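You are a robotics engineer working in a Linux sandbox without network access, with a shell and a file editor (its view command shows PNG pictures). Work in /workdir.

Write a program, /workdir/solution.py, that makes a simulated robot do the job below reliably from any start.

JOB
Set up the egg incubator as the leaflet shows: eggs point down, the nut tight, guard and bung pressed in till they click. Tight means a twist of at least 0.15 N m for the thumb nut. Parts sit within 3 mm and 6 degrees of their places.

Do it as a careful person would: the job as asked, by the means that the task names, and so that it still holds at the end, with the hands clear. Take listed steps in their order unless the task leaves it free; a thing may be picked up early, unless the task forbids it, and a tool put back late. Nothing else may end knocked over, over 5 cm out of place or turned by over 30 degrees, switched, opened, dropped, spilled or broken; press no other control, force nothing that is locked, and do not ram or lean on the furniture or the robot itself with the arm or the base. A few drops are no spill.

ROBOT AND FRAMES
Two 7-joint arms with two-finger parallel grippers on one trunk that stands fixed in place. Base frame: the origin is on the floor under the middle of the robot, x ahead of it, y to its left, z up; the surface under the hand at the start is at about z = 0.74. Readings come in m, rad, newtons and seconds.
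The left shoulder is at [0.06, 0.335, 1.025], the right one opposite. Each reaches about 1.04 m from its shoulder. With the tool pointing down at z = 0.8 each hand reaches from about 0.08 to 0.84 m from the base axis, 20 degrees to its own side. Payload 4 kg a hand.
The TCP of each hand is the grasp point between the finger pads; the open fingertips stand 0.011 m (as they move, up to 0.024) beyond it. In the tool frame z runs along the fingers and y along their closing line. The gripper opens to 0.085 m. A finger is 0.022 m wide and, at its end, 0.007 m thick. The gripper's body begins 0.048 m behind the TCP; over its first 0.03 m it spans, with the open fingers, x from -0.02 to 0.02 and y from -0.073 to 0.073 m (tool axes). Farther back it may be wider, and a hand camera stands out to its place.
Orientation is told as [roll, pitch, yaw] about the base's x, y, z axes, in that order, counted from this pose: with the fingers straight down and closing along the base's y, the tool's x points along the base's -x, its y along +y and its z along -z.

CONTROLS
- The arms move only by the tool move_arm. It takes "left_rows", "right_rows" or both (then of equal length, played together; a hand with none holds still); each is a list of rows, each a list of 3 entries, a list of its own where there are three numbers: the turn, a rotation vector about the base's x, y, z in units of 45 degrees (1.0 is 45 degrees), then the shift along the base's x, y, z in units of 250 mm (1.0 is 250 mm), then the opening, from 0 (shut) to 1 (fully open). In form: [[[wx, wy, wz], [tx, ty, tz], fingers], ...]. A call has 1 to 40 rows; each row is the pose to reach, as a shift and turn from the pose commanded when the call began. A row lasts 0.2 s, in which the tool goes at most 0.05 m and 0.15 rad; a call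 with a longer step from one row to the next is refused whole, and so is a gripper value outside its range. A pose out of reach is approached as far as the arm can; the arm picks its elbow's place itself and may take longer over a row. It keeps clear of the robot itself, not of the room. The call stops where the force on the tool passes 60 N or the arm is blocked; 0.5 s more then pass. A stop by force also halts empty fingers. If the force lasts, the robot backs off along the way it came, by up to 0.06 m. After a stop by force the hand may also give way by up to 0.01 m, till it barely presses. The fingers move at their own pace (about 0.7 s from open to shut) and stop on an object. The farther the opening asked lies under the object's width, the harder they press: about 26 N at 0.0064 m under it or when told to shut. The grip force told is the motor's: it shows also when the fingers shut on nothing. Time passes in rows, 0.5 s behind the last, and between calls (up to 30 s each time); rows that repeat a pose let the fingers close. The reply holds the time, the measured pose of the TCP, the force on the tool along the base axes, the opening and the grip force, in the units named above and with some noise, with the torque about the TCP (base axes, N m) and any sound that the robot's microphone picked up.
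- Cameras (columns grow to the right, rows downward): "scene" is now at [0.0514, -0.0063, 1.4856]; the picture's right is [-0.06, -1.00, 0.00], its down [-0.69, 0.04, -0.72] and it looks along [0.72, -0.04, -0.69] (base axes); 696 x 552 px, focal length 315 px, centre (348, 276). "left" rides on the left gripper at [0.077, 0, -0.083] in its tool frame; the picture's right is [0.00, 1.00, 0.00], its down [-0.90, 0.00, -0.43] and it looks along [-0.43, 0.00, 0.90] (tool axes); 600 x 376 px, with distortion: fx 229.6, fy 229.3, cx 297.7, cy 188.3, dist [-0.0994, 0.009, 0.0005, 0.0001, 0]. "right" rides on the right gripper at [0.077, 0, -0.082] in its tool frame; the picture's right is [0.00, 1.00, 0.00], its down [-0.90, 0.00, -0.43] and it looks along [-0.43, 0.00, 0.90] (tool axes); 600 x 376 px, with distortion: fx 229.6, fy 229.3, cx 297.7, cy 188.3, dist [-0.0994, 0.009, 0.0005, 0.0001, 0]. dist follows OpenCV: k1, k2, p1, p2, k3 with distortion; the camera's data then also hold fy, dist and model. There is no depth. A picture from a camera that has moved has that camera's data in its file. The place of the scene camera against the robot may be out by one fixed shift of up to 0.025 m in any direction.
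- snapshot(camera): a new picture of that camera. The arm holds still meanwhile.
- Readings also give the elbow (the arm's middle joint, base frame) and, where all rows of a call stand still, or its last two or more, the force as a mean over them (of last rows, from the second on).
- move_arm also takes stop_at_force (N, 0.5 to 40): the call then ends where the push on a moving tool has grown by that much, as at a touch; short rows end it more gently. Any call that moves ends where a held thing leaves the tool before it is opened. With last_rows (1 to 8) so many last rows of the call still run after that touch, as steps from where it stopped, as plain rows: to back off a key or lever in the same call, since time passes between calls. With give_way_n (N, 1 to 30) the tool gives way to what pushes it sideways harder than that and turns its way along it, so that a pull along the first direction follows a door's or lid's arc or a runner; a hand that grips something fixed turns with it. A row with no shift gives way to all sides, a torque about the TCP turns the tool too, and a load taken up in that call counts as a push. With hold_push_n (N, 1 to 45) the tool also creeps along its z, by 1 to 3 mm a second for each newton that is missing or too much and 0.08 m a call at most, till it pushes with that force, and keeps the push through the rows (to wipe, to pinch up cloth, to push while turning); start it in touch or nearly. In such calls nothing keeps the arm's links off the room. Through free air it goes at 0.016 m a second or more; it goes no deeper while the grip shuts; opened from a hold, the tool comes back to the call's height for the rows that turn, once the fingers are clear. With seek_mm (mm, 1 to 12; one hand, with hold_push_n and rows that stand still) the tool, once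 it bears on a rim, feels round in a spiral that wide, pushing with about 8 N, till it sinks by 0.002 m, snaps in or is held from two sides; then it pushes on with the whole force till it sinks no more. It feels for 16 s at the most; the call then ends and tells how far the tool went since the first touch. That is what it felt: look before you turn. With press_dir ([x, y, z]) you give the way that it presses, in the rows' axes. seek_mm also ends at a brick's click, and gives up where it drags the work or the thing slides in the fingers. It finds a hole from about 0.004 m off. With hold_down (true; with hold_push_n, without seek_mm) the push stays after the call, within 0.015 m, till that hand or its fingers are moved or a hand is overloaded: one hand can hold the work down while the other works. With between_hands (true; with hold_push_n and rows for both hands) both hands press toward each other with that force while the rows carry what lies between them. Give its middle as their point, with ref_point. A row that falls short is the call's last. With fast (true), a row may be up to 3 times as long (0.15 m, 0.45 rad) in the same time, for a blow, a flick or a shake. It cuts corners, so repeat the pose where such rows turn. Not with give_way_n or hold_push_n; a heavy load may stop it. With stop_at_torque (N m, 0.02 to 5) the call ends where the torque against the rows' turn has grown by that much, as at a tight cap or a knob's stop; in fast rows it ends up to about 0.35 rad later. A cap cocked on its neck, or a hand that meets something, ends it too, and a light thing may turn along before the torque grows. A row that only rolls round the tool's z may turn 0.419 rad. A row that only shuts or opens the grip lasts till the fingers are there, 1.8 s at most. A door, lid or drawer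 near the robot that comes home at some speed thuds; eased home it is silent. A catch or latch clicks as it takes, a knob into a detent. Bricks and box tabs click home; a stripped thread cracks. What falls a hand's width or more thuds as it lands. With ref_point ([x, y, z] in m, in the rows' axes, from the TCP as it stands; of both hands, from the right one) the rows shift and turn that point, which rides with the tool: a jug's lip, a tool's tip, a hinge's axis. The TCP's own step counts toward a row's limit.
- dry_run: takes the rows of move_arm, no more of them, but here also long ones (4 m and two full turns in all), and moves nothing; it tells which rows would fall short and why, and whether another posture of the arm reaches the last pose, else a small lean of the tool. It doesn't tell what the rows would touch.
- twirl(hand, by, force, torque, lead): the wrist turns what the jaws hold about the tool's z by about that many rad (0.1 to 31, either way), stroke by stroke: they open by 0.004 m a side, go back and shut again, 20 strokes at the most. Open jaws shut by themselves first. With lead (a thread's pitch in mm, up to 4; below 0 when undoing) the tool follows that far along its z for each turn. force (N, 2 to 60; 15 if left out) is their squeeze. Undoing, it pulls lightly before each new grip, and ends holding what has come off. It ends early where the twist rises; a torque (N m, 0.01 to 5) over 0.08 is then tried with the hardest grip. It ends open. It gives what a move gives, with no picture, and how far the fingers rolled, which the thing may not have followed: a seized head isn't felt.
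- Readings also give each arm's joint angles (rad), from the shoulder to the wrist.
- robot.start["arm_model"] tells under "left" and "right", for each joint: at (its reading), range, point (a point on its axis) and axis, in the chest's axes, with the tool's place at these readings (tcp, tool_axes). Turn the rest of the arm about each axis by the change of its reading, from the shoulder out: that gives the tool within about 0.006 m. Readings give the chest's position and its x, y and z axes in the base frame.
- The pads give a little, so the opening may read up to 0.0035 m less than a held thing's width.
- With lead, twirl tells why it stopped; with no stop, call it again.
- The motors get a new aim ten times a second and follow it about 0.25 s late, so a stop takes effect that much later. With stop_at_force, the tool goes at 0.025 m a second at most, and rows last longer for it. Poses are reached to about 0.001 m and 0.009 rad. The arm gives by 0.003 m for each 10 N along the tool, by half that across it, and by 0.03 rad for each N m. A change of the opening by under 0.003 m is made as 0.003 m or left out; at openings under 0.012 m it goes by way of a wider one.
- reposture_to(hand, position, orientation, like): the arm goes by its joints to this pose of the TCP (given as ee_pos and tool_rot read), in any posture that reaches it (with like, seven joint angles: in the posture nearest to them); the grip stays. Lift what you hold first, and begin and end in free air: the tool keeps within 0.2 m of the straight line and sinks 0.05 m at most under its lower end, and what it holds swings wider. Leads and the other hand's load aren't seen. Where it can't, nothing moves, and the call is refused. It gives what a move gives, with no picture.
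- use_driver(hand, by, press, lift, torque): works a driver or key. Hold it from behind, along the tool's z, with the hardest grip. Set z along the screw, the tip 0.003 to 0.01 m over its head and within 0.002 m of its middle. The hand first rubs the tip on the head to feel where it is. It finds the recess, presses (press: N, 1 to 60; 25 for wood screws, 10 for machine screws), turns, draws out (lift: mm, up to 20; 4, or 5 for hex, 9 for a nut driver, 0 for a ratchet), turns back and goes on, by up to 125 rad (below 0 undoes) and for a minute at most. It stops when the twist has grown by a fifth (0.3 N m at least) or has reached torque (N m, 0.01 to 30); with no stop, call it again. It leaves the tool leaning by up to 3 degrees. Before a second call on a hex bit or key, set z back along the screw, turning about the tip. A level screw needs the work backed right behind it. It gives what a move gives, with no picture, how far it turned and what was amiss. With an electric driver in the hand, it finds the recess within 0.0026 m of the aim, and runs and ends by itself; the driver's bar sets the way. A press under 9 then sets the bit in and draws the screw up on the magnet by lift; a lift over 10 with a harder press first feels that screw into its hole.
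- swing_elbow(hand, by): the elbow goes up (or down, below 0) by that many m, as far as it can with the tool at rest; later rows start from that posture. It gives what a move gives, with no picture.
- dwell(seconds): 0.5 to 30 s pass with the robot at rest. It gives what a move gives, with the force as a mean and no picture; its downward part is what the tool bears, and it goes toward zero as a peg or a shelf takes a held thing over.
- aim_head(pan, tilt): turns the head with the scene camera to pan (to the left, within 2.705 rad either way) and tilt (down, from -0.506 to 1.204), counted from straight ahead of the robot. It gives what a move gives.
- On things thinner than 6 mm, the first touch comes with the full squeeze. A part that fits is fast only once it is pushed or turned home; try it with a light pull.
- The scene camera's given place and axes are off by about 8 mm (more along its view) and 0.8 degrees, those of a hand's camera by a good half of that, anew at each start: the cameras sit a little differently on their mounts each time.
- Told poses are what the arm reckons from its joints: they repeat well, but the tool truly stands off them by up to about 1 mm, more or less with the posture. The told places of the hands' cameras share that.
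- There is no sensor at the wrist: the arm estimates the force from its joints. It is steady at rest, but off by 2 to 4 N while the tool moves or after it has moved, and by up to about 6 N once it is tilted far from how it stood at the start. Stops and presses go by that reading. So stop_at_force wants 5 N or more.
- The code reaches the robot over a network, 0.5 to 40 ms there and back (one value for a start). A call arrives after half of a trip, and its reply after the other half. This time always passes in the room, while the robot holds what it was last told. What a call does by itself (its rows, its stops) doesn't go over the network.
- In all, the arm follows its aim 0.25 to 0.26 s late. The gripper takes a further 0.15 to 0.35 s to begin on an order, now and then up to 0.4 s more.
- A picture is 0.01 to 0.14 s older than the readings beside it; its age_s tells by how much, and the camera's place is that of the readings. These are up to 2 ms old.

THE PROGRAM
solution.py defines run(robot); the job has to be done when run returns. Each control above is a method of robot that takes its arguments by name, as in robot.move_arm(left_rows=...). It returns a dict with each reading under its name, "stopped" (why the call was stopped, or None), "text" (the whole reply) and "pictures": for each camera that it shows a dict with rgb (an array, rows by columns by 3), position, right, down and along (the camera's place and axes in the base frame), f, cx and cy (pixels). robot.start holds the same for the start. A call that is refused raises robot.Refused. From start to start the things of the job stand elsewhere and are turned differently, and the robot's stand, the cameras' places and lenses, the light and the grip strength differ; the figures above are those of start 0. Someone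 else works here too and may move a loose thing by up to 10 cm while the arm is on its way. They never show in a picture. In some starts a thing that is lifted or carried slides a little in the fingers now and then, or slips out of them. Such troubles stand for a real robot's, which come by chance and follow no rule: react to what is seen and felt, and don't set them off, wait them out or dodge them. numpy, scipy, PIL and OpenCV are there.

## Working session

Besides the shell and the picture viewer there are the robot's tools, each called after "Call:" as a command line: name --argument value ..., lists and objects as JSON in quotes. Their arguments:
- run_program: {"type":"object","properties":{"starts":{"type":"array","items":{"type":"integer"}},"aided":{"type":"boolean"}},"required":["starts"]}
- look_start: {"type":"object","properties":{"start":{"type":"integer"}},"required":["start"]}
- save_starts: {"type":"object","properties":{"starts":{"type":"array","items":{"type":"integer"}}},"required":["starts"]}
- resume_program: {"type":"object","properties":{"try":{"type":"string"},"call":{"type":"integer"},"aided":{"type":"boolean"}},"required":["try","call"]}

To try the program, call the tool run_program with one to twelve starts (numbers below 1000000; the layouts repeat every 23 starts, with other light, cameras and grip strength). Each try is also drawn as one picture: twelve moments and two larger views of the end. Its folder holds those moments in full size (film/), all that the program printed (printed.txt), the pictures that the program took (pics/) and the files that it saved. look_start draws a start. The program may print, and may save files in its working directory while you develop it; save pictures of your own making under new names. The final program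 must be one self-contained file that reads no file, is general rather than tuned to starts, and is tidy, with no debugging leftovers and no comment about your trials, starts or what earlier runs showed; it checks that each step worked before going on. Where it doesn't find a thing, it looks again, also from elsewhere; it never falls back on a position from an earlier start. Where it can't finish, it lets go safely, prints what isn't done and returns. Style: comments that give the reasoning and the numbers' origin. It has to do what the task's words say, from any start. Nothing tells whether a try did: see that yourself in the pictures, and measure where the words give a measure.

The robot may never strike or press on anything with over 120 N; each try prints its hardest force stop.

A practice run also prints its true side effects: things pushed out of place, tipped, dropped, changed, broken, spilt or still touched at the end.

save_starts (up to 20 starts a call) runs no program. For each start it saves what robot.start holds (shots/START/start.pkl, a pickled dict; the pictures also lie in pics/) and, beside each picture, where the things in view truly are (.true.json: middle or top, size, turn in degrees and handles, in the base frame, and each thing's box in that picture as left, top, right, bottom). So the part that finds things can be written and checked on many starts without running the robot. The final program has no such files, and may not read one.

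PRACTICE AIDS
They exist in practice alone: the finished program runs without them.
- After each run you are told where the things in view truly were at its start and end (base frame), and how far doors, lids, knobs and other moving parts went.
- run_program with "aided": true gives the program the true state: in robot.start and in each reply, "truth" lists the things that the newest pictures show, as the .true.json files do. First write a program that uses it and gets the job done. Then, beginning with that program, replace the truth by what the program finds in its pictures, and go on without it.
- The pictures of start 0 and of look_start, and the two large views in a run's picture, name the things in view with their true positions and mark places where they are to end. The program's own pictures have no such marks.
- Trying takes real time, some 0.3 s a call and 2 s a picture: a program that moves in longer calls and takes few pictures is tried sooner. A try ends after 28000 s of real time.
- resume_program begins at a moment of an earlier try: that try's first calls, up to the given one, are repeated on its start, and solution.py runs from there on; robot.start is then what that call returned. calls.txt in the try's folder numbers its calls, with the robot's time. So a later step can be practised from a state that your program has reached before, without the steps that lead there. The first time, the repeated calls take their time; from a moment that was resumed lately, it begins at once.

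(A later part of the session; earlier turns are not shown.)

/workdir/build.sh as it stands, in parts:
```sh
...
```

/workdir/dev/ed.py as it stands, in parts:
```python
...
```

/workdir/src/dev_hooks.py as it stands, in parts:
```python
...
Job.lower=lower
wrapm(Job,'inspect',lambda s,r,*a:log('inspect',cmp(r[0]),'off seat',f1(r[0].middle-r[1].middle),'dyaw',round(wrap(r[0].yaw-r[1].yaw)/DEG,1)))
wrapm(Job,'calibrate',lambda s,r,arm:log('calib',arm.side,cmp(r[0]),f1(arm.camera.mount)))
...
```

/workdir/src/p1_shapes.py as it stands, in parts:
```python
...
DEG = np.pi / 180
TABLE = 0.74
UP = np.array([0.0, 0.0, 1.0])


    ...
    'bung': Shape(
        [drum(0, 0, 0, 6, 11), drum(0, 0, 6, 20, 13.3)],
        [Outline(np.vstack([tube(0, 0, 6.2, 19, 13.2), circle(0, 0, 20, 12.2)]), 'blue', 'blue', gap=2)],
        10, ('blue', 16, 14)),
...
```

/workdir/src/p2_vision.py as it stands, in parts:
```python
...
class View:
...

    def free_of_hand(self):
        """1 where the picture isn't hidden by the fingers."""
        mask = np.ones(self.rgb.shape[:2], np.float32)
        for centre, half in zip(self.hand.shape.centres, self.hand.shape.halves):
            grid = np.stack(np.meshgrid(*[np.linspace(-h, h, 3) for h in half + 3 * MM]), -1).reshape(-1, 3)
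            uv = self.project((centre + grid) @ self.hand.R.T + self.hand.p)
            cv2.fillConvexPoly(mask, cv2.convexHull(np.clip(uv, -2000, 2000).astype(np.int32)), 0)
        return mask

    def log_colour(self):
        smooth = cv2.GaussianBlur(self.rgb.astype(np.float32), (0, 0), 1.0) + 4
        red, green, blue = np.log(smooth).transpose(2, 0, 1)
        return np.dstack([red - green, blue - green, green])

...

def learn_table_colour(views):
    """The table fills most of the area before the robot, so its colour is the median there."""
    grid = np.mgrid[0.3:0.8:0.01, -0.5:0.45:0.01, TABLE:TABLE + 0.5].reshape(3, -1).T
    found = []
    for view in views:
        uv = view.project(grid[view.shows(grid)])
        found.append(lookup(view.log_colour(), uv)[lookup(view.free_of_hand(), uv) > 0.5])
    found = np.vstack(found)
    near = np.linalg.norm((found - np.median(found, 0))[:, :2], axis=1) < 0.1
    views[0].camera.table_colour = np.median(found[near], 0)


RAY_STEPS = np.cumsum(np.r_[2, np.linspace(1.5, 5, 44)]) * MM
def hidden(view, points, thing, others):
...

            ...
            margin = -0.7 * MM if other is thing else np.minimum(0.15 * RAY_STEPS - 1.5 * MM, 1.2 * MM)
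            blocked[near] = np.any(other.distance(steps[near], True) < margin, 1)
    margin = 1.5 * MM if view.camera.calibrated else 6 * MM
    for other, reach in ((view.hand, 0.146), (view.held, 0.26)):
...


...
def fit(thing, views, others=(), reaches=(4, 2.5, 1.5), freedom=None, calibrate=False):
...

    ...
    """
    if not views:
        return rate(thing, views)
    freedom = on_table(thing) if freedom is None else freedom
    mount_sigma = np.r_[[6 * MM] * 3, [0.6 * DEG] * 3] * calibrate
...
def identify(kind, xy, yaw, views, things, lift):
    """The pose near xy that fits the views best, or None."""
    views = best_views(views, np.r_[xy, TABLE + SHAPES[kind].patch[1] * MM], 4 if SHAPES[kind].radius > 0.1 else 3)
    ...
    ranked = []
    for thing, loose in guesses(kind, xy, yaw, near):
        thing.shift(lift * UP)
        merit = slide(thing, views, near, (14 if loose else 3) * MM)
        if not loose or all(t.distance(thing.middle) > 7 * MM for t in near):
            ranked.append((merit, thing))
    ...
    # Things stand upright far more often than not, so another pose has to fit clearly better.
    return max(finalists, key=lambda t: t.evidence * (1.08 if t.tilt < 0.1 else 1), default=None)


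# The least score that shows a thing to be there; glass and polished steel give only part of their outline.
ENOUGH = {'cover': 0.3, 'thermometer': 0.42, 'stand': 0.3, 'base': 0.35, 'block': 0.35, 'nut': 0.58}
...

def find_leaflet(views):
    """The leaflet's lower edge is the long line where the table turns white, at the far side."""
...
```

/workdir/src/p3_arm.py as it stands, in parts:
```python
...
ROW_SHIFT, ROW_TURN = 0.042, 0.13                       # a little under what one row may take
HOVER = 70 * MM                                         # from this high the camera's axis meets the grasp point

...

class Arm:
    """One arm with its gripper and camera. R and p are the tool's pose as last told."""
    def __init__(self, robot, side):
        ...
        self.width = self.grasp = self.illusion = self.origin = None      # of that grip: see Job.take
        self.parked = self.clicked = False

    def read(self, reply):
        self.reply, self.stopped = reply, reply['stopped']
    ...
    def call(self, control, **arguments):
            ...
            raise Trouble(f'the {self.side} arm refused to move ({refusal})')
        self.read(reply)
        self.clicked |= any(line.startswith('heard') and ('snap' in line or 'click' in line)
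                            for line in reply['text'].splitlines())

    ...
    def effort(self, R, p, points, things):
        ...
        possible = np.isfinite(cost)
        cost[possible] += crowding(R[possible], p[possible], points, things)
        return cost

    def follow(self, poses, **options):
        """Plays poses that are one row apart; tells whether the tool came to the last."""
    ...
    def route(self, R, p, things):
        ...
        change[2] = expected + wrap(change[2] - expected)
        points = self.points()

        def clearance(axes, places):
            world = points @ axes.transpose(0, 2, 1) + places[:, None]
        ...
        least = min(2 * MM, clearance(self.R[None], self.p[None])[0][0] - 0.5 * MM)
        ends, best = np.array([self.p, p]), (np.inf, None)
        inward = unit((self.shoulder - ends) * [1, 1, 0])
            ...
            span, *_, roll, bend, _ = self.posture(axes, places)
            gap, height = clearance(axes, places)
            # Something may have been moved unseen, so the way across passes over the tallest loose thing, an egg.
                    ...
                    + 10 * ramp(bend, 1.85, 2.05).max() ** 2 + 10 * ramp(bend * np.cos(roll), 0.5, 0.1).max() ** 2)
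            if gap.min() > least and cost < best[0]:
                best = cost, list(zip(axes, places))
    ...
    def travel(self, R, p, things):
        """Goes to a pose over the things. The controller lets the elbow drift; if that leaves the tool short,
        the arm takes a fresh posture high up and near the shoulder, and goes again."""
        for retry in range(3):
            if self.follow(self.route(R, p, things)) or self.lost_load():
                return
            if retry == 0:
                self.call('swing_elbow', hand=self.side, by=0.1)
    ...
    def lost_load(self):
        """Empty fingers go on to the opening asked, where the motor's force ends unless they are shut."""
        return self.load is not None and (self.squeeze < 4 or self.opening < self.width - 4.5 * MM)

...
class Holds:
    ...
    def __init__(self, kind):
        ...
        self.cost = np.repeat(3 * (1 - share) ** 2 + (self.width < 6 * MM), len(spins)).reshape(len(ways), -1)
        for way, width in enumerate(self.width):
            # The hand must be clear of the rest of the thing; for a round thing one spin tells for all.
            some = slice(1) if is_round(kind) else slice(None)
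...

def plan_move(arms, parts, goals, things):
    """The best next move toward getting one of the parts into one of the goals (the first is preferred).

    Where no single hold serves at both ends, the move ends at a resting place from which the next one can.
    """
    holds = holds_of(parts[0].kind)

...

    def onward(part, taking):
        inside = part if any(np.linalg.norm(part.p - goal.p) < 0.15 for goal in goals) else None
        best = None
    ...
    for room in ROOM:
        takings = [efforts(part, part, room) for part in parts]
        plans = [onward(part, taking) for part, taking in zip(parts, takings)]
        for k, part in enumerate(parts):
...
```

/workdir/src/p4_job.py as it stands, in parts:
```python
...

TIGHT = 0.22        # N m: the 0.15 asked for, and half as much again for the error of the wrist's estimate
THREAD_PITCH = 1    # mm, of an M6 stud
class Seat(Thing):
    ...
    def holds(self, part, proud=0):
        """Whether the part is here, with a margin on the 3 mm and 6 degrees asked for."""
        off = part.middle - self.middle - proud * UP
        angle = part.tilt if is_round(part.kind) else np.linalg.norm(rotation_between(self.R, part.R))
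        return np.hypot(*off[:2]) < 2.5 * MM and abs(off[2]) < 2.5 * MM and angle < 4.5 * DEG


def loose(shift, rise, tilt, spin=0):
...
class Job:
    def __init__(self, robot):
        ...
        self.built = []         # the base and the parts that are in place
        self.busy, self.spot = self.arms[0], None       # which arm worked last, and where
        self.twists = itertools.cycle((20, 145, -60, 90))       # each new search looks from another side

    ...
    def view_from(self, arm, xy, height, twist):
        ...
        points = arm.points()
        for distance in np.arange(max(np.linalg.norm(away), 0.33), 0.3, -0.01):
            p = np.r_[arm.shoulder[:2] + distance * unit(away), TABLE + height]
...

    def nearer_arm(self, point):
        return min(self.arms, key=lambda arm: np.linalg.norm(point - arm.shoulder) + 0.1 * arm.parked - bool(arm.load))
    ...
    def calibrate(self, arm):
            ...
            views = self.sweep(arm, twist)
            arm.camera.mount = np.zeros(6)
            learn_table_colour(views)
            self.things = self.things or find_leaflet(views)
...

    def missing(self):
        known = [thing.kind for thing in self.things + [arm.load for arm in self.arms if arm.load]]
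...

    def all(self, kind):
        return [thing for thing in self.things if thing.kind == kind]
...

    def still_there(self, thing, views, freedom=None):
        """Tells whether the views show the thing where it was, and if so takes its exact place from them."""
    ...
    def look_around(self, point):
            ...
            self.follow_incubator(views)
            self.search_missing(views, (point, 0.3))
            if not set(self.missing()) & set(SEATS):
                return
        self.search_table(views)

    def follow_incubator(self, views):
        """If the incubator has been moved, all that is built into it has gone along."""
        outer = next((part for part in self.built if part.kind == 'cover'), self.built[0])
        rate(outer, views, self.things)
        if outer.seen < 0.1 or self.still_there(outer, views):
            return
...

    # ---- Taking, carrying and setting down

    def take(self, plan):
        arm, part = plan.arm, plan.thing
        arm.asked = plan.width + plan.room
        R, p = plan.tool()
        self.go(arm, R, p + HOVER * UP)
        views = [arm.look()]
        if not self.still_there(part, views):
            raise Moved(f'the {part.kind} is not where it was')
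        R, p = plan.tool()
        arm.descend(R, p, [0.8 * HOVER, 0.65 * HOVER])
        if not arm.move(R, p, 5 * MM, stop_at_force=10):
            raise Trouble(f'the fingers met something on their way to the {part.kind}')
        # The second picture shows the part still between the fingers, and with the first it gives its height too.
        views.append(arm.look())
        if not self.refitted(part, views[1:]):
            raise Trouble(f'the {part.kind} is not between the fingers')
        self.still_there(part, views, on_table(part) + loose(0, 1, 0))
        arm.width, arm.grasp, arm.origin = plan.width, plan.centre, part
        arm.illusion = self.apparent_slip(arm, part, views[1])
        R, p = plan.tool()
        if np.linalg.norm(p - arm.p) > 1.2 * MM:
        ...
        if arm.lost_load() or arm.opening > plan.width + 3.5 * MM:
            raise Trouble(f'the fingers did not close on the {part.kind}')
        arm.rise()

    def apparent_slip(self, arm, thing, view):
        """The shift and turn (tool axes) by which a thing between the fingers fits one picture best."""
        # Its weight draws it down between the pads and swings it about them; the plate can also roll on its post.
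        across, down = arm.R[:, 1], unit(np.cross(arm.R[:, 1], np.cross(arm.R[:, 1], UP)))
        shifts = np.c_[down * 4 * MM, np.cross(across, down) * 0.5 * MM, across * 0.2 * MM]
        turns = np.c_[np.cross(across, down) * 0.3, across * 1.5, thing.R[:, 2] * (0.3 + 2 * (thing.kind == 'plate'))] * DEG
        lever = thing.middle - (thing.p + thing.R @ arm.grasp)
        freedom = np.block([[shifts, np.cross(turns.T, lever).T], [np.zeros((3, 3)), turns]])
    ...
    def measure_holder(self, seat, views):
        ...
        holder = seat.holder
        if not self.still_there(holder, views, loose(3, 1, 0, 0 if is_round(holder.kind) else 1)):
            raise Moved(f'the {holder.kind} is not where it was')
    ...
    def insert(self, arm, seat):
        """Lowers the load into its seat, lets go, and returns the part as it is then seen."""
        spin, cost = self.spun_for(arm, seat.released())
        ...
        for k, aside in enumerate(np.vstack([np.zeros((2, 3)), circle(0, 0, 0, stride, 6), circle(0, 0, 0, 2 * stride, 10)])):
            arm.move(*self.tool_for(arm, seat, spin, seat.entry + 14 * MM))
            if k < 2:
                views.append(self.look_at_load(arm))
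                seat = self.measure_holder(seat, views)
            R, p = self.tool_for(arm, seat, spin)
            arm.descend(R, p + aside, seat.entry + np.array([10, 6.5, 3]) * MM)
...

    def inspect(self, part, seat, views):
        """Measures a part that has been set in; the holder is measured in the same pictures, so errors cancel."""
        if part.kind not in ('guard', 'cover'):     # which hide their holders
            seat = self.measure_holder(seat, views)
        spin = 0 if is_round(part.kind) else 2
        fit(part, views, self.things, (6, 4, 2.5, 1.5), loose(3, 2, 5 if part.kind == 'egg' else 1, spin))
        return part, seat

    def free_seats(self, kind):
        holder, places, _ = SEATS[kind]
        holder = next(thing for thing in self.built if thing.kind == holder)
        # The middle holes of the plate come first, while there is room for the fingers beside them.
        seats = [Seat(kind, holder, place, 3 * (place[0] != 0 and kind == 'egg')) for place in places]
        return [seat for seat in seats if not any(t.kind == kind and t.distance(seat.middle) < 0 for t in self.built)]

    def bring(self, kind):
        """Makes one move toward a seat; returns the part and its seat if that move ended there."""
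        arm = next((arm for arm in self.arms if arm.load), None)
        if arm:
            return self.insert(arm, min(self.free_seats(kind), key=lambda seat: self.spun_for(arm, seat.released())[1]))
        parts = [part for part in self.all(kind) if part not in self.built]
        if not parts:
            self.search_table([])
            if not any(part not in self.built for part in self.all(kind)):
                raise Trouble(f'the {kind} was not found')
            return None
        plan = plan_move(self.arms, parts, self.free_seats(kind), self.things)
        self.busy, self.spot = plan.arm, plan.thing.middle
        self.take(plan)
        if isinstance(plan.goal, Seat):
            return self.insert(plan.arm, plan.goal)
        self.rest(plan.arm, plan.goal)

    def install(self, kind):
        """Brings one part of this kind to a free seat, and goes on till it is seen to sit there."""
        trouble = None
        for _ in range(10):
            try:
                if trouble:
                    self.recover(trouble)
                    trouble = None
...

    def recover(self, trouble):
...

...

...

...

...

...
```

View /workdir/pics/m1.png

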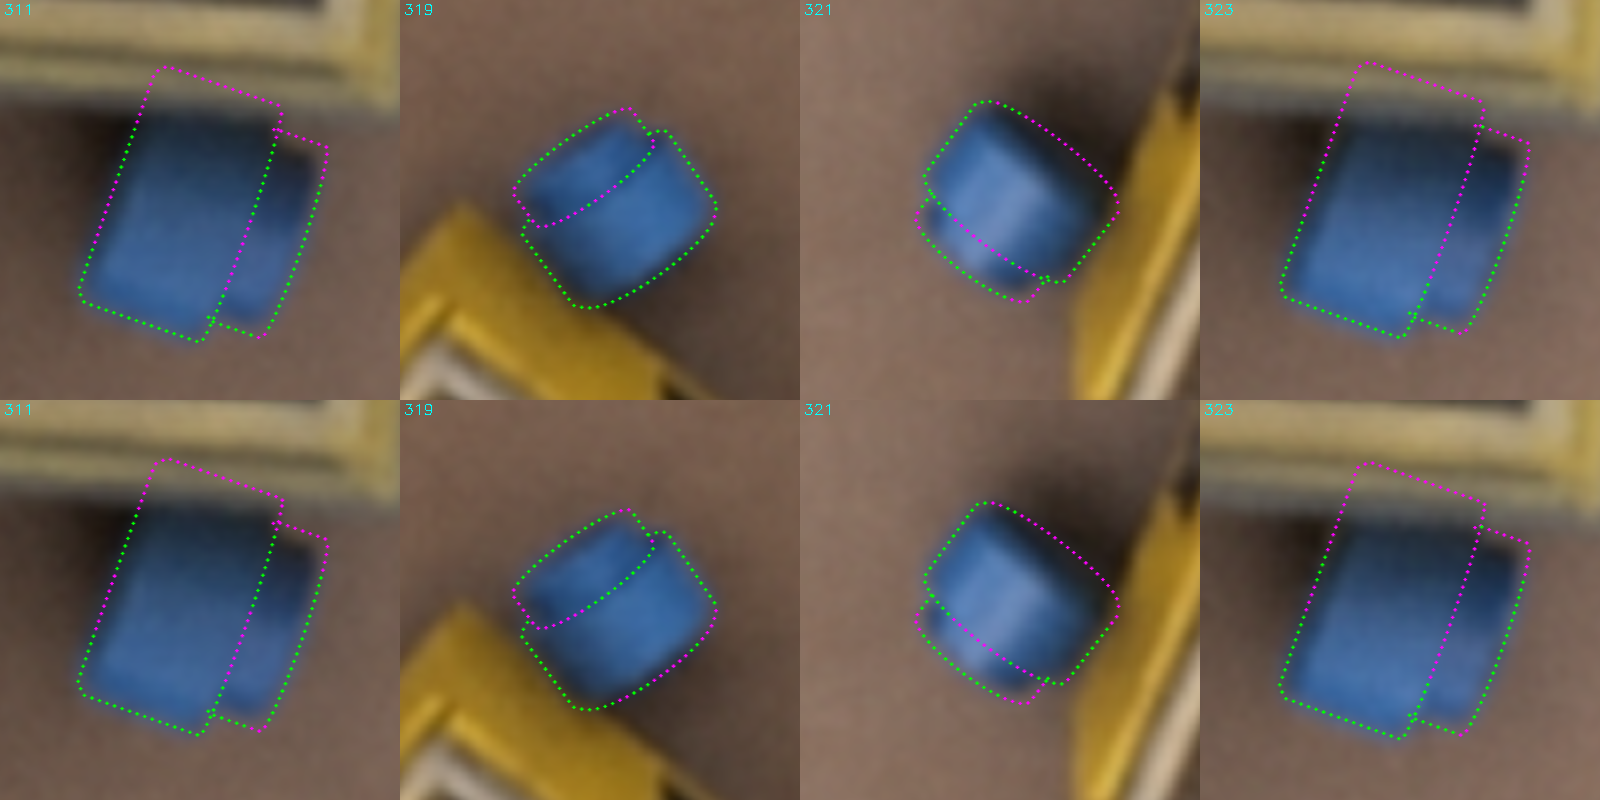

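```bash
cd /workdir && cp -r src src_013 && python3 - <<'E'
exec(open('dev/ed.py').read())
sub(P1,"""        [drum(0, 0, 0, 6, 11), drum(0, 0, 6, 20, 13.3)],
        [Outline(np.vstack([tube(0, 0, 6.2, 19, 13.2), circle(0, 0, 20, 12.2)]), 'blue', 'blue', gap=2)],""",
"""        [drum(0, 0, 0, 6, 10), drum(0, 0, 6, 20, 13.3)],
        [Outline(np.vstack([tube(0, 0, 6.2, 19, 13.2), circle(0, 0, 20, 12.2)]), 'any', 'blue', gap=2),
         Outline(tube(0, 0, 0.3, 6, 9.8), 'any', 'blue', gap=2)],""")
between(P2,"    def free_of_hand(self):","    def log_colour",'''    def free_of_hand(self):
        """1 where the picture isn't hidden by the fingers or by what they hold."""
        mask = np.ones(self.rgb.shape[:2], np.float32)
        for thing in filter(None, (self.hand, self.held)):
            for centre, half in zip(thing.shape.centres[thing.shape.opaque], thing.shape.halves[thing.shape.opaque]):
                points = skin(centre, half + 3 * MM, 20 * MM) @ thing.R.T + thing.p
                uv = self.project(points[self.shows(points, -200)])
                if len(uv):
                    cv2.fillConvexPoly(mask, cv2.convexHull(uv.astype(np.int32)), 0)
        return mask

''')
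sub(P2,"""            blocked[near] = np.any(other.distance(steps[near], True) < margin, 1)
""","""            # What lies under the cover shows through one pane; through two, little is left.
            under = np.all(np.abs((thing.middle - other.p) @ other.R)[:2] < other.shape.high[:2])
            blocked[near] = np.any(other.distance(steps[near], under) < margin, 1)
""",
"""    for thing, loose in guesses(kind, xy, yaw, near):
        thing.shift(lift * UP)
        merit = slide(thing, views, near, (14 if loose else 3) * MM)
        if not loose or all(""","""    for thing, free in guesses(kind, xy, yaw, near):
        thing.shift(lift * UP)
        merit = slide(thing, views, near, (14 if free else 3) * MM)
        if not free or all(""")
between(P2,"# The least score that shows","def find_leaflet",'''# The least score that confirms a thing where it is expected; glass and wood give only part of their outline.
ENOUGH = {'cover': 0.3, 'stand': 0.3, 'base': 0.35, 'block': 0.35, 'nut': 0.5}
# Among many places some fit by chance, so a search has to do better by this much: from afar, and from close by.
SURE_FROM_AFAR, SURE_FROM_NEAR = 0.18, 0.08


def enough(thing, margin=0):
    return thing.score > ENOUGH.get(thing.kind, 0.42) + margin


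def search(kind, views, things, count=1, around=None, lift=0):
    """The best places, `lift` above the table and apart from the known things, for `count` things of a kind.

    Up to two runners-up are returned as well. around = (point, radius) narrows the search.
    """
    colour, height, half_x, *half_y = SHAPES[kind].patch
    a = half_x * MM
    picture = top_map(views, colour, height * MM + lift)
    holders = {'egg': 'stand', 'thermometer': 'block'}.get(kind)
    picture[covered([t for t in things if t.kind != holders], lift + 8 * MM)] = 0
    picture[np.hypot(AREA[..., 0], np.abs(AREA[..., 1]) - SHOULDER_Y) > 0.9 + a] = 0     # out of reach
    if around:
        picture[np.linalg.norm(AREA - around[0][:2], axis=2) > around[1] + SHAPES[kind].radius] = 0
    if half_y:
        b = half_y[0] * MM
        seeds = match_patch(picture, lambda u, v: (np.abs(u) < a) & (np.abs(v) < b),
                            lambda u, v: (np.abs(u) < a + 15 * MM) & (np.abs(v) < b + 15 * MM),
                            np.arange(0, 180, 3) * DEG, count + 3, 1.5 * a)
    else:
        seeds = match_patch(picture, lambda u, v: np.hypot(u, v) < a, lambda u, v: np.hypot(u, v) < a + 12 * MM,
                            [0.0], count + (7 if kind == 'thermometer' else 4), 1.5 * a)
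    seeds = [(xy, yaw) for merit, xy, yaw in seeds if merit > max(0.08, 0.3 * seeds[0][0])]
    if kind == 'thermometer':
        # In its block it shows its dial, and little steel.
        seeds = [(seat.p[:2], 0) for seat in holder_seats(kind, things)] + seeds
    found = []
    for xy, yaw in seeds:
        if sum(t.score > 0.65 for t in found) < count:
            found += identify(kind, xy, yaw, views, things + [t for t in found if t.score > 0.55], lift)
    found.sort(key=lambda t: -t.score)
    return [t for k, t in enumerate(found)
            if all(np.linalg.norm(t.middle - better.middle) > 30 * MM for better in found[:k])][:count + 2]


''')
sub(P2,'''    """The pose near xy that fits the views best, or None."""''','''    """The pose near xy that fits the views best, as a list that is empty if there is none."""''',
"""    if not views:
        return None
    near =""","""    if not views:
        return []
    near =""",
"    return max(finalists, key=lambda t: t.evidence * (1.08 if t.tilt < 0.1 else 1), default=None)",
"    return sorted(finalists, key=lambda t: t.evidence * (1.08 if t.tilt < 0.1 else 1))[-1:]")
sub(P1,"TABLE = 0.74\n","TABLE = 0.74\nSHOULDER_Y = 0.335\n")

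# ---- arm
sub(P3,"HOVER = 70 * MM ","SIGHT = np.linspace([77, 0, -83], [15, 0, -10], 8) * MM     # the camera's line of sight to the fingertips\nHOVER = 70 * MM ",
"""        self.parked = self.clicked = False

""","""        self.parked = self.clicked = self.dropped = False

""",
"""        self.read(reply)
        self.clicked""","""        self.read(reply)
        self.dropped |= 'left the tool' in (self.stopped or '')
        self.clicked""",
"""        cost[possible] += crowding(R[possible], p[possible], points, things)
""","""        cost[possible] += crowding(R[possible], p[possible], points, things)
        sight = SIGHT @ R.transpose(0, 2, 1) + p[:, None]
        cost += 5 * np.any([thing.gap(sight).min(1, initial=1) < 3 * MM for thing in things], 0)
""",
"""        return self.load is not None and (self.squeeze < 4 or self.opening < self.width - 4.5 * MM)""",
"""        return self.load is not None and (self.dropped or self.squeeze < 4 or self.opening < self.width - 4.5 * MM)""")
between(P3,"""        points = self.points()

        def clearance""","        ends, best = np","""        points = self.points()
""")
sub(P3,"gap, height = clearance(axes, places)","gap, height = clearance(axes, places, points, things)",
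"if gap.min() > least and cost < best[0]:","if gap.min() > 2 * MM and cost < best[0]:",
"class Arm:",'''def clearance(R, p, points, things):
    """How far the hand's points are from anything, and from the table, at each of the poses (R, p)."""
    world = points @ R.transpose(0, 2, 1) + p[:, None]
    height = world[..., 2].min(1) - TABLE
    return np.min([thing.gap(world).min(1) for thing in things] + [height], 0), height


class Arm:''',
'''the arm takes a fresh posture high up and near the shoulder, and goes again."""
''','''the arm takes a fresh posture high up and near the shoulder, and goes again."""
        for _ in range(4):
            if clearance(self.R[None], self.p[None], self.points(), things)[0] < 4 * MM:
                self.rise(25 * MM)
''',
"""        for way, width in enumerate(self.width):
""","""        if kind == 'plate':
            # Jaws that close along the plate keep it from tipping about its post, and the camera then sees past
            # its side; over its long end the camera would see nothing else.
            self.cost += 2 * self.R[..., 0, 0] ** 2 + 3 * ramp(self.R[..., 0, 0], 0.3, 0.7)
        for way, width in enumerate(self.width):
""",
"def plan_move(arms, parts, goals, things):","def plan_move(arms, parts, goals, things, failed):",
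"""from which the next one can.
""","""from which the next one can.
    Holds like the failed ones, tool poses (R, p), are shunned.
""",
"""        takings = [efforts(part, part, room) for part in parts]
""","""        takings = [efforts(part, part, room) + shunned(part) for part in parts]
""",
"""    def onward(part, taking):
""","""    def shunned(part):
        return sum(8 * (np.sum(part.R @ holds.R * R, (2, 3)) > 1 + 2 * np.cos(40 * DEG))
                   for R, p in failed if np.linalg.norm(p - part.middle) < 60 * MM)

    def onward(part, taking):
""")

# ---- job
sub(P4,'''        angle = part.tilt if is_round(part.kind) else np.linalg.norm(rotation_between(self.R, part.R))
        return np.hypot(*off[:2]) < 2.5 * MM and abs(off[2]) < 2.5 * MM and angle < 4.5 * DEG
''','''        angle = part.tilt if is_round(part.kind) else np.linalg.norm(rotation_between(self.R, part.R))
        slack = 2 if proud else 1       # a part that has yet to be pressed or turned home may sit askew
        return max(np.hypot(*off[:2]), abs(off[2])) < 2.2 * MM * slack and angle < 4 * DEG * slack
''',
"TIGHT = 0.22 ","TOPS = {'plate': 6, 'base': 22, 'stand': 30, 'cover': 68}       # mm: level faces that a dropped part may stay on\n\nTIGHT = 0.22 ",
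"""        self.twists = iter""","""        self.failed = []        # tool poses with which a part could not be taken
        self.twists = iter""")
between(P4,"        for distance in np.arange(max(np.linalg.norm(away)","    def nearer_arm",'''        for back, up in sorted(itertools.product(np.arange(0, 0.7, 0.01), np.arange(0, 0.13, 0.02)), key=sum):
            distance = max(np.linalg.norm(away) - back, 0.33)
            p = np.r_[arm.shoulder[:2] + distance * unit(away), TABLE + height + up]
            if arm.posture(R, p)[0] < 0.712 and crowding(R[None], p[None], points, self.things) < 0.2:
                break
        self.go(arm, R, p)
        return arm.look()

    def views_of(self, point, height):
        """Two pictures of a point from different sides; of a thing that is hard to see, from new sides each time."""
        arm, twist = self.nearer_arm(point), next(self.twists)
        return [self.view_from(arm, point, height, side) for side in (twist, twist - 120 * np.sign(twist))]

''')
between(P4,"            arm.camera.mount = np.zeros(6)\n","    def missing",'''            learn_table_colour(views)
            self.things = self.things or find_leaflet(views)
            for base in search('base', views, [])[:1]:
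                close = [self.view_from(arm, base.p, 0.13, side) for side in (140, 50, -40)]
                if fit(base, close + best_views(views, base.middle, 2), reaches=(14, 10, 6, 4, 2.5, 1.5),
                       calibrate=True) > 0.65:
                    arm.camera.calibrated = True
                    return base, views + close
                arm.camera.mount = np.zeros(6)
        raise Trouble('the base is nowhere to be seen')

''')
between(P4,"    def all(self, kind):","    def still_there",'''    def parts_missing(self):
        return any(kind in SEATS for kind in self.missing())

    def unbuilt(self, kind):
        return [thing for thing in self.things if thing.kind == kind and thing not in self.built]

    def search_missing(self, views, around=None, lift=0):
        """Takes note of what the views show for sure, and looks closer at what they only hint at."""
        hints = []
        for kind, count in self.missing().items():
            found = self.search_seats(kind, views) + search(kind, views, self.things, count, around, lift)
            self.things += [t for t in found if enough(t, SURE_FROM_AFAR * (kind in SEATS))][:count]
            hints += [t for t in found if kind in SEATS and t not in self.things and enough(t, -0.1)]
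        for hint in hints:
            if hint.kind in self.missing():
                self.look_closer(hint, lift)

    def search_seats(self, kind, views):
        """A part that has been lost from sight may be in its seat after all."""
        parts = [Thing(kind, seat.R, seat.p + seat.proud * UP) for seat in self.free_seats(kind)
                 if all(part.distance(seat.middle) > 0 for part in self.unbuilt(kind))]
        for part in parts:
            fit(part, best_views(views, part.middle), self.things, freedom=loose(2, 2, 2))
        return [part for part in parts if enough(part, SURE_FROM_NEAR)]

    def look_closer(self, hint, lift):
        views = self.views_of(hint.middle, hint.middle[2] - TABLE + 0.1)
        found = self.search_seats(hint.kind, views) + search(hint.kind, views, self.things, 1, (hint.middle, 0.02), lift)
        for thing in found[:1]:
            # A thing that has fallen may lean on another.
            leaning = thing.copy()
            fit(leaning, views, self.things, (12, 8, 6, 4, 2.5, 1.5), loose(10, 10, 10, 10))
            thing = leaning if leaning.score > thing.score + 0.12 else thing
            if enough(thing, SURE_FROM_NEAR):
                self.things.append(thing)

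    def survey(self):
        views = []
        for arm in self.arms:
            base, seen = self.calibrate(arm)
            views += seen
        self.built, self.things = [base], [base] + find_leaflet(views)
        self.search_missing(views)
        self.search_table(views)

    def search_table(self, views):
        twist = next(self.twists)
        for arm in sorted(self.arms, key=lambda arm: arm.parked):
            if self.parts_missing():
                views = views + self.sweep(arm, twist)
                self.search_missing(views)

    def search_tops(self, point):
        """A part that isn't on the table may have fallen onto something near the point."""
        for thing in [t for t in self.things if t.kind in TOPS and np.linalg.norm(t.middle - point) < 0.3]:
            if self.parts_missing():
                lift = thing.p[2] + TOPS[thing.kind] * MM - TABLE
                self.search_missing(self.views_of(thing.middle, lift + 0.14), (thing.middle, thing.shape.radius), lift)

    def refitted(self, thing, views, freedom=None):
        """The thing as these views show it, or None if it isn't within a few millimetres of where it was."""
        others, trials = [t for t in self.things if t is not thing], [thing.copy() for _ in range(3)]
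        rate(trials[0], views, others)
        if trials[0].seen < 0.1:
            return trials[0]        # nothing speaks against it
        # A wide search finds it farther off, a narrow one isn't led astray by other edges.
        fit(trials[1], views, others, (6, 4, 2.5, 1.5), freedom)
        fit(trials[2], views, others, (2.5, 1.5, 1.5), freedom)
        best = max(trials[1:], key=lambda trial: trial.evidence)
        return best if enough(best) and np.linalg.norm(best.middle - thing.middle) < 6 * MM else None

''')
sub(P4,"""            self.search_missing(views, (point, 0.3))
            if not set(self.missing()) & set(SEATS):
                return
        self.search_table(views)
""","""            self.search_missing(views, (point, 0.3))
            if not self.parts_missing():
                return
        self.search_tops(point)
        self.search_table(views)
""")
between(P4,"        rate(outer, views, self.things)\n","    # ---- Taking",'''        if self.still_there(outer, views):
            return
        local = {part: part.seen_from(outer.R, outer.p) for part in self.built}
        for found in search(outer.kind, views, [], around=(outer.p, 0.12), lift=outer.p[2] - TABLE):
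            # What tells its ends apart may be hidden by now, but it has been slid, not turned end for end.
            found.shift(np.zeros(3), UP * np.pi * (abs(wrap(found.yaw - outer.yaw)) > np.pi / 2))
            moved = {part: local[part].moved(found.R, found.p) for part in self.built}
            fit(found, views, [moved[part] for part in self.built if part is not outer], (6, 4, 2.5, 1.5))
            if enough(found, SURE_FROM_AFAR):
                for part in self.built:
                    part.R, part.p = found.R @ local[part].R, found.p + found.R @ local[part].p
                return

''')
between(P4,"    def take(self, plan):","        self.still_there(part, views, on_table",'''    def take(self, plan):
        arm, part = plan.arm, plan.thing
        arm.asked = plan.width + plan.room
        R, p = plan.tool()
        self.failed.append((R, p))      # till it has worked
        self.go(arm, R, p + HOVER * UP)
        views = [arm.look()]
        if not self.still_there(part, views):
            self.things.remove(part)
            raise Moved(f'the {part.kind} is not where it was')
        R, p = plan.tool()
        arm.descend(R, p, [0.8 * HOVER, 0.65 * HOVER])
        if not arm.move(R, p, 5 * MM, stop_at_force=10):
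            raise Trouble(f'the fingers met something on their way to the {part.kind}')
        # The second picture shows the part still between the fingers, and with the first it gives its height too.
        views.append(arm.look())
        if not self.refitted(part, views[1:]):
            self.things.remove(part)
            raise Moved(f'the {part.kind} is not between the fingers')
''')
sub(P4,"""        arm.width, arm.grasp, arm.origin = plan.width, plan.centre, part
        arm.illusion = self.apparent_slip(arm, part, views[1])
""","""        arm.width, arm.grasp, arm.origin, arm.dropped = plan.width, plan.centre, part, False
        limit = np.array([[1 * MM], [1.2 * DEG]])       # more comes from a shadow on the table, and won't last
        arm.illusion = np.clip(self.apparent_slip(arm, part, views[1]), -limit, limit)
""",
"""did not close on the {part.kind}')
        arm.rise()
""","""did not close on the {part.kind}')
        self.failed.pop()
        arm.rise()
""",
"""swings it about them; the plate can also roll on its post.
""","""swings it about them. An egg can also roll sideways,
        # and the plate can roll on its post.
""",
"""        turns = np.c_[np.cross(across, down) * 0.3, across * 1.5, thing.R[:, 2] * (0.3 + 2 * (thing.kind == 'plate'))] * DEG
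""","""        turns = np.c_[np.cross(across, down) * (1.5 if thing.kind == 'egg' else 0.3), across * 1.5,
                      thing.R[:, 2] * (2.3 if thing.kind == 'plate' else 0.3)] * DEG
""",
"loose(3, 1, 0, 0 if is_round(holder.kind) else 1)):","loose(0.7, 0.3, 0, 0 if is_round(holder.kind) else 0.25)):",
'''"""Lowers the load into its seat, lets go, and returns the part as it is then seen."""''','''"""Lowers the load into its seat, lets go, and measures how it sits."""''',
"""            arm.move(*self.tool_for(arm, seat, spin, seat.entry + 14 * MM))
            if k < 2:
                views.append(self.look_at_load(arm))
                seat = self.measure_holder(seat, views)
""","""            if not arm.move(*self.tool_for(arm, seat, spin, seat.entry + 14 * MM), 5 * MM, stop_at_force=12) and k == 0:
                raise Trouble(f'something is in the way of the {seat.kind}')
            if k < 2:
                view = self.look_at_load(arm)
                if seat.kind != 'cover':        # whose own edges now lie too close to the base's
                    views.append(view)
                    seat = self.measure_holder(seat, views)
""",
"""        views = [arm.look()]
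        arm.rise()
        return self.inspect(part, seat, views + [arm.look()])
""","""        if seat.kind == 'thermometer':      # for which the tool may lean too far to see the cover well
            arm.rise()
            return self.inspect(part, seat, self.views_of(seat.middle, 0.17))
        views = [arm.look()]
        arm.rise()
        self.inspect(part, seat, views + [arm.look()])
""")
between(P4,"    def inspect(self","    def recover(",'''    def inspect(self, part, seat, views):
        """Measures a part that has been set in; the holder is measured in the same pictures, so errors cancel."""
        if part.kind not in ('guard', 'cover'):     # which hide their holders
            self.measure_holder(seat, views)
        spin = 0 if is_round(part.kind) else 2
        fit(part, views, self.things, (6, 4, 2.5, 1.5), loose(3, 2, 5 if part.kind == 'egg' else 1, spin))
        if not enough(part):
            self.things.remove(part)
            raise Trouble(f'the {part.kind} is not to be seen in its place')

    def free_seats(self, kind):
        holder, places, _ = SEATS.get(kind, (None, [], None))
        # The middle holes of the plate come first, while there is room for the fingers beside them.
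        seats = [Seat(kind, thing, place, 3 * (place[0] != 0 and kind == 'egg'))
                 for thing in self.built if thing.kind == holder for place in places]
        return [seat for seat in seats if not any(t.kind == kind and t.distance(seat.middle) < 0 for t in self.built)]

    def seated(self, kind):
        """A part of this kind that has been set in well but isn't counted as built yet, with its seat."""
        return next(((part, seat) for part in self.unbuilt(kind) for seat in self.free_seats(kind)
                     if seat.holds(part, seat.proud)), None)

    def bring(self, kind):
        """Makes one move toward a seat."""
        seats = self.free_seats(kind)
        for arm in self.arms:
            if arm.load:
                return self.insert(arm, min(seats, key=lambda seat: self.spun_for(arm, seat.released())[1]))
        if not self.unbuilt(kind):
            self.spot = self.built[0].middle
            raise Trouble(f'the {kind} was not found')
        # A part that sits badly in a seat is put right before another is brought.
        inside = [part for part in self.unbuilt(kind) if any(part.distance(seat.middle) < 0 for seat in seats)]
        plan = plan_move(self.arms, inside or self.unbuilt(kind), seats, self.things, self.failed)
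        self.busy, self.spot = plan.arm, plan.thing.middle
        self.take(plan)
        if isinstance(plan.goal, Seat):
            self.insert(plan.arm, plan.goal)
        else:
            self.rest(plan.arm, plan.goal)

    def install(self, kind, fasten=None):
        """Works on one part of this kind till it is seen in its seat and, if it has to be fastened, is fast."""
        trouble = None
        for arm in self.arms:
            arm.clicked = False
        for _ in range(12):
            try:
                if trouble:
                    self.recover(trouble)
                    trouble = None
                if not self.seated(kind):
                    self.bring(kind)
                part, seat = self.seated(kind) or (None, None)
                if part and (not fasten or fasten(part, seat)):
                    part.R = seat.R if is_round(kind) else turn(UP * part.yaw)
                    return self.built.append(part)
            except Trouble as new:
                print(f'Setback: {new}.')
                trouble = new
        raise trouble or Trouble(f'the {kind} is not right')

''')
between(P4,"    def come_over(","    def finish(",'''    def come_over(self, part, height, opening, pitches):
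        """Brings a hand to hover over a part in the incubator; returns it with the pose to go down to."""
        arm, R, offset = self.stand_over(part, height, opening, pitches)
        self.busy, self.spot = arm, part.middle
        arm.asked = opening + ROOM[0]
        self.go(arm, R, part.p + offset + HOVER * UP)
        if not self.still_there(part, [arm.look()], loose(3, 0, 0)):
            raise Moved(f'the {part.kind} is not where it was put')
        return arm, R, part.p + offset

    def press_home(self, part, seat):
        """Presses on a push fit with shut fingers till it clicks; if it won't, it is set in afresh."""
        for force in (28, 40):      # push fits take up to 30 N, and the force is known to 4 N
            arm, R, p = self.come_over(part, part.shape.high[2] / MM, 0, (0, 8, -8, 16, -16, 24, -24))
            arm.set_opening(0)
            arm.descend(R, p, [10 * MM, 4 * MM])
            # Arm and pads give 0.6 mm for each newton; the rows go a little farther, so that the force ends the call.
            arm.move(R, p - (seat.proud + (0.6 * force + 4) * MM) * UP, 1.2 * MM, stop_at_force=force)
            arm.rise()
            if any(arm.clicked for arm in self.arms):
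                part.p = seat.p
                return True
        self.bring(part.kind)
        return False

    def tighten(self, nut, seat):
        """Runs the nut down its stud; tells whether it took the torque and is seen to be down on the plate."""
        (_, _, height), width, depth = GRIPS['nut'][0]
        arm, R, p = self.come_over(nut, height - depth, width * MM, [0])
        arm.descend(R, p, [30 * MM, 20 * MM])
        if not arm.move(R, p, 4 * MM, stop_at_force=10):
            raise Trouble('the fingers met something on their way to the nut')
        # The nut has some 7 turns to go; a call of 12 rad takes five strokes.
        start = arm.p
        for _ in range(6):
            arm.call('twirl', hand=arm.side, by=12, lead=THREAD_PITCH, torque=TIGHT)
            if arm.stopped:
                break
        tight = 'torque asked for' in (arm.stopped or '')
        nut.p[2] = max(nut.p[2] + arm.p[2] - start[2], seat.p[2])
        arm.asked = arm.opening
        arm.rise()
        self.inspect(nut, seat, [arm.look()])
        return tight and seat.renewed().holds(nut)

''')
sub(P4,"lambda: self.press_home('guard')","lambda: self.install('guard', self.press_home)","lambda: self.press_home('bung')","lambda: self.install('bung', self.press_home)",
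"('the thumb nut', self.fasten_nut)","('the thumb nut', lambda: self.install('nut', self.tighten))")
sub(DH,"wrapm(Job,'inspect',lambda s,r,*a:log('inspect',cmp(r[0]),'off seat',f1(r[0].middle-r[1].middle),'dyaw',round(wrap(r[0].yaw-r[1].yaw)/DEG,1)))",
"wrapm(Job,'inspect',lambda s,r,p,st,v:log('inspect',cmp(p),'off seat',f1(p.middle-st.renewed().middle),'dyaw',round(wrap(p.yaw-st.renewed().yaw)/DEG,1)))\n"
"wrapm(Job,'look_closer',lambda s,r,h,l:log('CLOSER',cmp(h,list(D.all.values())),'->',cmp(s.things[-1]) if s.things[-1].kind==h.kind else None))")
E
grep -n "twirl" runs/013_start2/log.txt | cut -c1-260; grep -n 'plan_move\|search(' dev/tp.py dev/tv.py
```

```text
197: 128  235.7    . twirl r 0 {'by': 12, 'lead': 1, 'torque': 0.22} (439.0,-167.9,826.7) (0.3,0.5,92.6) F (0.6,0.6,1.0) op 38.5 0.2 q  M(-0.06,0.12,0.02)  ['fingers rolled: 12.008', 'strokes: 5']
198: 129  294.6    . twirl r 0 {'by': 12, 'lead': 1, 'torque': 0.22} (439.0,-167.6,825.8) (1.2,1.2,124.3) F (0.5,0.8,-0.3) op 36.5 0.0 q  M(-0.09,0.04,-0.29)  ['fingers rolled: 12.008', 'strokes: 6']
199: 130  354.3    . twirl r 0 {'by': 12, 'lead': 1, 'torque': 0.22} (439.2,-168.2,824.8) (2.1,0.3,157.2) F (-0.3,0.5,0.4) op 37.2 0.1 q  M(0.01,-0.03,-0.02)  ['fingers rolled: 12.008', 'strokes: 6']
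200: 131  378.9    . twirl r 0 {'by': 12, 'lead': 1, 'torque': 0.22} (439.2,-167.2,825.4) (0.7,1.8,96.3) F (0.7,0.2,-0.5) op 37.2 0.1 q  M(-0.10,0.10,-0.03) the twist at the wrist rose to the torque asked for ['fingers rolled: 1.833', 'strokes: 4']
dev/tp.py:33:            pl=plan_move(job.arms,parts,seats,job.things)
dev/tv.py:37:        b=search('base',S,[])[0]; s0=cmp(b,T.values())
dev/tv.py:42:        t0=time.time(); f=search(k,V,things,n); things+=f; print('  ',k,' '.join(cmp(t,T.values()) for t in f),f'[{time.time()-t0:.1f}s]',end='')
```

```bash
cd /workdir && python3 - <<'E'
exec(open('dev/ed.py').read())
sub(P4,"""        off = part.middle - self.middle - proud * UP
""","""        off = part.middle - self.middle
        off[2] -= np.clip(off[2], 0, proud)
""",
"""        start = arm.p
        for _ in range(6):""","""        for _ in range(6):""",
"""        nut.p[2] = max(nut.p[2] + arm.p[2] - start[2], seat.p[2])
""","""        nut.p = seat.p + (not tight) * seat.proud / 2 * UP
""",
"""        self.busy, self.spot = self.arms[0], None       # which arm worked last, and where
""","""        self.task, self.busy, self.spot = None, self.arms[0], None      # the kind worked on, by which arm, and where
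""",
"""                 if all(part.distance(seat.middle) > 0 for part in self.unbuilt(kind))]""","""                 if kind == self.task and all(part.distance(seat.middle) > 0 for part in self.unbuilt(kind))]""",
"""        trouble = None
        for arm in self.arms:
            arm.clicked = False
""","""        self.task, trouble = kind, None
        for arm in self.arms:
            arm.clicked = False
""")
E
sed -i 's/plan_move(job.arms,parts,seats,job.things)/plan_move(job.arms,parts,seats,job.things,[])/' dev/tp.py; cat dev/tp.py | head -60; ./build.sh dev
cat > /tmp/a.py <<'E'
exec(open('/workdir/dev/dv.py').read().split("if __name__")[0])
for d in sorted(glob.glob('/workdir/runs/013_*')):
    r=Run(os.path.basename(d)); n1=r.states[1]['n']; V=[r(n) for n in sorted(r.meta) if n<=n1]
    for v in V: v.camera.__dict__.update(r.states[1]['arms'][r.meta[v.n]['side']=='left']['cam'])
    T={tuple(x['centre']):x for v in V for x in v.truth}
    things=[und(t) for t in r.states[1]['things'][:2]]; t0=time.time(); s=''
    for k,n in PARTS.items():
        f=search(k,V,things,n); things+=[t for t in f if enough(t,SURE_FROM_AFAR*(k in SEATS))][:n]
        s+=f' {k}:'+','.join(f'{t.score:.2f}' for t in f[n-1:])
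    print(d[-8:],len(things),s,f'{time.time()-t0:.0f}s')
    # what false ones would score with the true part left out
    s=''
    for k in ('nut','bung','guard','pot','thermometer','egg'):
        f=search(k,V,things,1); s+=f' {k}:'+','.join(f'{t.score:.2f}' for t in f[:1])
    base=things[0]
    for k in ('pot','plate','nut','cover'):
        st=Seat(k,base,SEATS[k][1][0]); p=Thing(k,st.R,st.p+st.proud*UP); s+=f' seat {k}:{fit(p,best_views(V,p.middle),things,freedom=loose(2,2,2)):.2f}'
    print('      false',s,flush=True)
E
python3 /tmp/a.py
```

```text
# offline planner test on the true layouts
import sys,time,pickle,json
sys.path.insert(0,'/workdir'); 
exec(''.join(open(f'/workdir/src/{n}.py').read() for n in('p1_shapes','p2_vision','p3_arm','p4_job')))
from tab import truth
NAME={'incubator base':'base','water pot':'pot','egg plate':'plate','hatching egg':'egg','incubator cover':'cover','thermometer':'thermometer','pot guard':'guard','thumb nut':'nut','filler bung':'bung','egg stand':'stand','thermometer block':'block','leaflet':'leaflet'}
def world(i):
    out=[]
    for t in truth(i):
        k=NAME[t['name']]; c=np.array(t['centre'])
        if k=='leaflet': out.append(Thing(k,turn(UP*(t['yaw']+90)*DEG)@turn([0,24*DEG,0]),[c[0]-.0965,c[1],TABLE])); continue
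        if t['tilt']>45 and t['tilt']<135:
            x=resting(k,c,(t['yaw']+LY)*DEG,RESTS[k][1 if k=='egg' else 0])
            if k=='thermometer': x.shift(x.R[:,2]*.0162)
        elif t['tilt']>135: x=resting(k,c,0,RESTS[k][-1])
        else: x=Thing(k,turn(UP*t['yaw']*DEG),[c[0],c[1],t['foot_top_z'][0]])
        out.append(x)
    return out
class Rob: 
    class Refused(Exception): pass
LY=int(sys.argv[1])
for i in map(int,sys.argv[2:]):
    r=Rob(); r.start=pickle.load(open(f'/workdir/shots/{i}/start.pkl','rb'))
    job=Job(r); job.things=world(i); job.built=job.all('base'); s=f'{i}:'; t0=time.time()
    try:
      for kind in ['pot','guard','plate','nut']+['egg']*6+['cover','bung','thermometer']:
        holder=next(t for t in job.built if t.kind==SEATS[kind][0])
        for n in range(4):
            seats=[Seat(kind,holder,pl,3*(pl[0]!=0 and kind=='egg')) for pl in SEATS[kind][1]]
            seats=[x for x in seats if not any(t.kind==kind and t.distance(x.middle)<0 for t in job.built)]
            parts=[p for p in job.all(kind) if p not in job.built]
            if not parts: s+=f' {kind}?'; break
            pl=plan_move(job.arms,parts,seats,job.things,[])
            s+=f" {kind[:3]}{pl.arm.side[0].upper()}{pl.cost:.0f}"+(f"/{pl.pitch/DEG:.0f}" if abs(pl.pitch)>.01 else '')+('n' if pl.room<.01 else '')
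            pl.thing.R,pl.thing.p=pl.goal.R,pl.goal.p
            if isinstance(pl.goal,Seat): job.built.append(pl.thing); break
            s+=f'>t{pl.goal.tilt/DEG:.0f}'
        if kind=='nut': a,R,p=job.stand_over(pl.thing,9,.026,[0]); s+=f'[{a.side[0]}]'
        if kind in('guard','bung'): a,R,p=job.stand_over(pl.thing,pl.thing.shape.high[2]/MM,0,(0,8,-8,16,-16,24,-24)); s+=f'[{tool_angles(R)[1]/DEG:.0f}]'
    except Trouble as e: s+=' FAIL '+str(e)
    print(s,f'{time.time()-t0:.0f}s',flush=True)
1852 solution.py
3_start1 16  plate:0.70 cover:0.73 stand:0.70 pot:0.79 guard:0.87 nut:0.81 bung:0.58 egg:0.84 block:0.92 thermometer:0.64,0.42,0.27 10s
      false  nut:0.47 bung:0.58 guard: pot:0.20 thermometer:0.42 egg:0.26 seat pot:0.08 seat plate:0.02 seat nut:0.09 seat cover:0.15
_start15 17  plate:0.78 cover:0.76 stand:0.59,0.14 pot:0.81 guard:0.89 nut:0.84 bung:0.79 egg:0.74,0.23 block:0.90 thermometer:0.65,0.42,0.31 10s
      false  nut:0.54 bung: guard:0.34 pot:0.18 thermometer:0.42 egg:0.86 seat pot:0.02 seat plate:0.02 seat nut:0.09 seat cover:0.11
_start17 17  plate:0.79 cover:0.75 stand:0.68 pot:0.86 guard:0.91 nut:0.89 bung:0.87 egg:0.77,0.19,0.13 block:0.53,0.22,0.21 thermometer:0.62,0.33,0.33 12s
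      false  nut:0.33 bung: guard: pot:0.13 thermometer:0.63 egg:0.19 seat pot:0.04 seat plate:0.02 seat nut:0.09 seat cover:0.12
_start18 17  plate:0.80 cover:0.85 stand:0.66 pot:0.89 guard:0.84 nut:0.89 bung:0.82 egg:0.77,0.17,0.14 block:0.78 thermometer:0.78,0.20 11s
      false  nut:0.46 bung:0.01 guard:0.26 pot: thermometer:0.40 egg:0.17 seat pot:0.02 seat plate:0.01 seat nut:0.07 seat cover:0.16
3_start2 17  plate:0.70 cover:0.78 stand:0.66 pot:0.70 guard:0.85 nut:0.70 bung:0.85 egg:0.80,0.12 block:0.92 thermometer:0.76,0.41,0.20 9s
      false  nut:0.44 bung:0.12 guard:0.22 pot:0.14 thermometer:0.41 egg:0.85 seat pot:0.06 seat plate:0.01 seat nut:0.10 seat cover:0.04
3_start8 17  plate:0.72 cover:0.78 stand:0.70 pot:0.83 guard:0.80 nut:0.83 bung:0.83 egg:0.69,0.17 block:0.92 thermometer:0.77,0.31 8s
      false  nut:0.60 bung: guard:0.23 pot:0.19 thermometer:0.44 egg:0.26 seat pot:0.08 seat plate:0.01 seat nut:0.09 seat cover:0.12
3_start9 17  plate:0.78 cover:0.80 stand:0.61,0.09 pot:0.75 guard:0.83 nut:0.73 bung:0.87 egg:0.71,0.20 block:0.81 thermometer:0.76,0.12 8s
      false  nut:0.33 bung: guard:0.25 pot:0.11 thermometer:0.54 egg:0.71 seat pot:0.02 seat plate:0.01 seat nut:0.06 seat cover:0.04
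```

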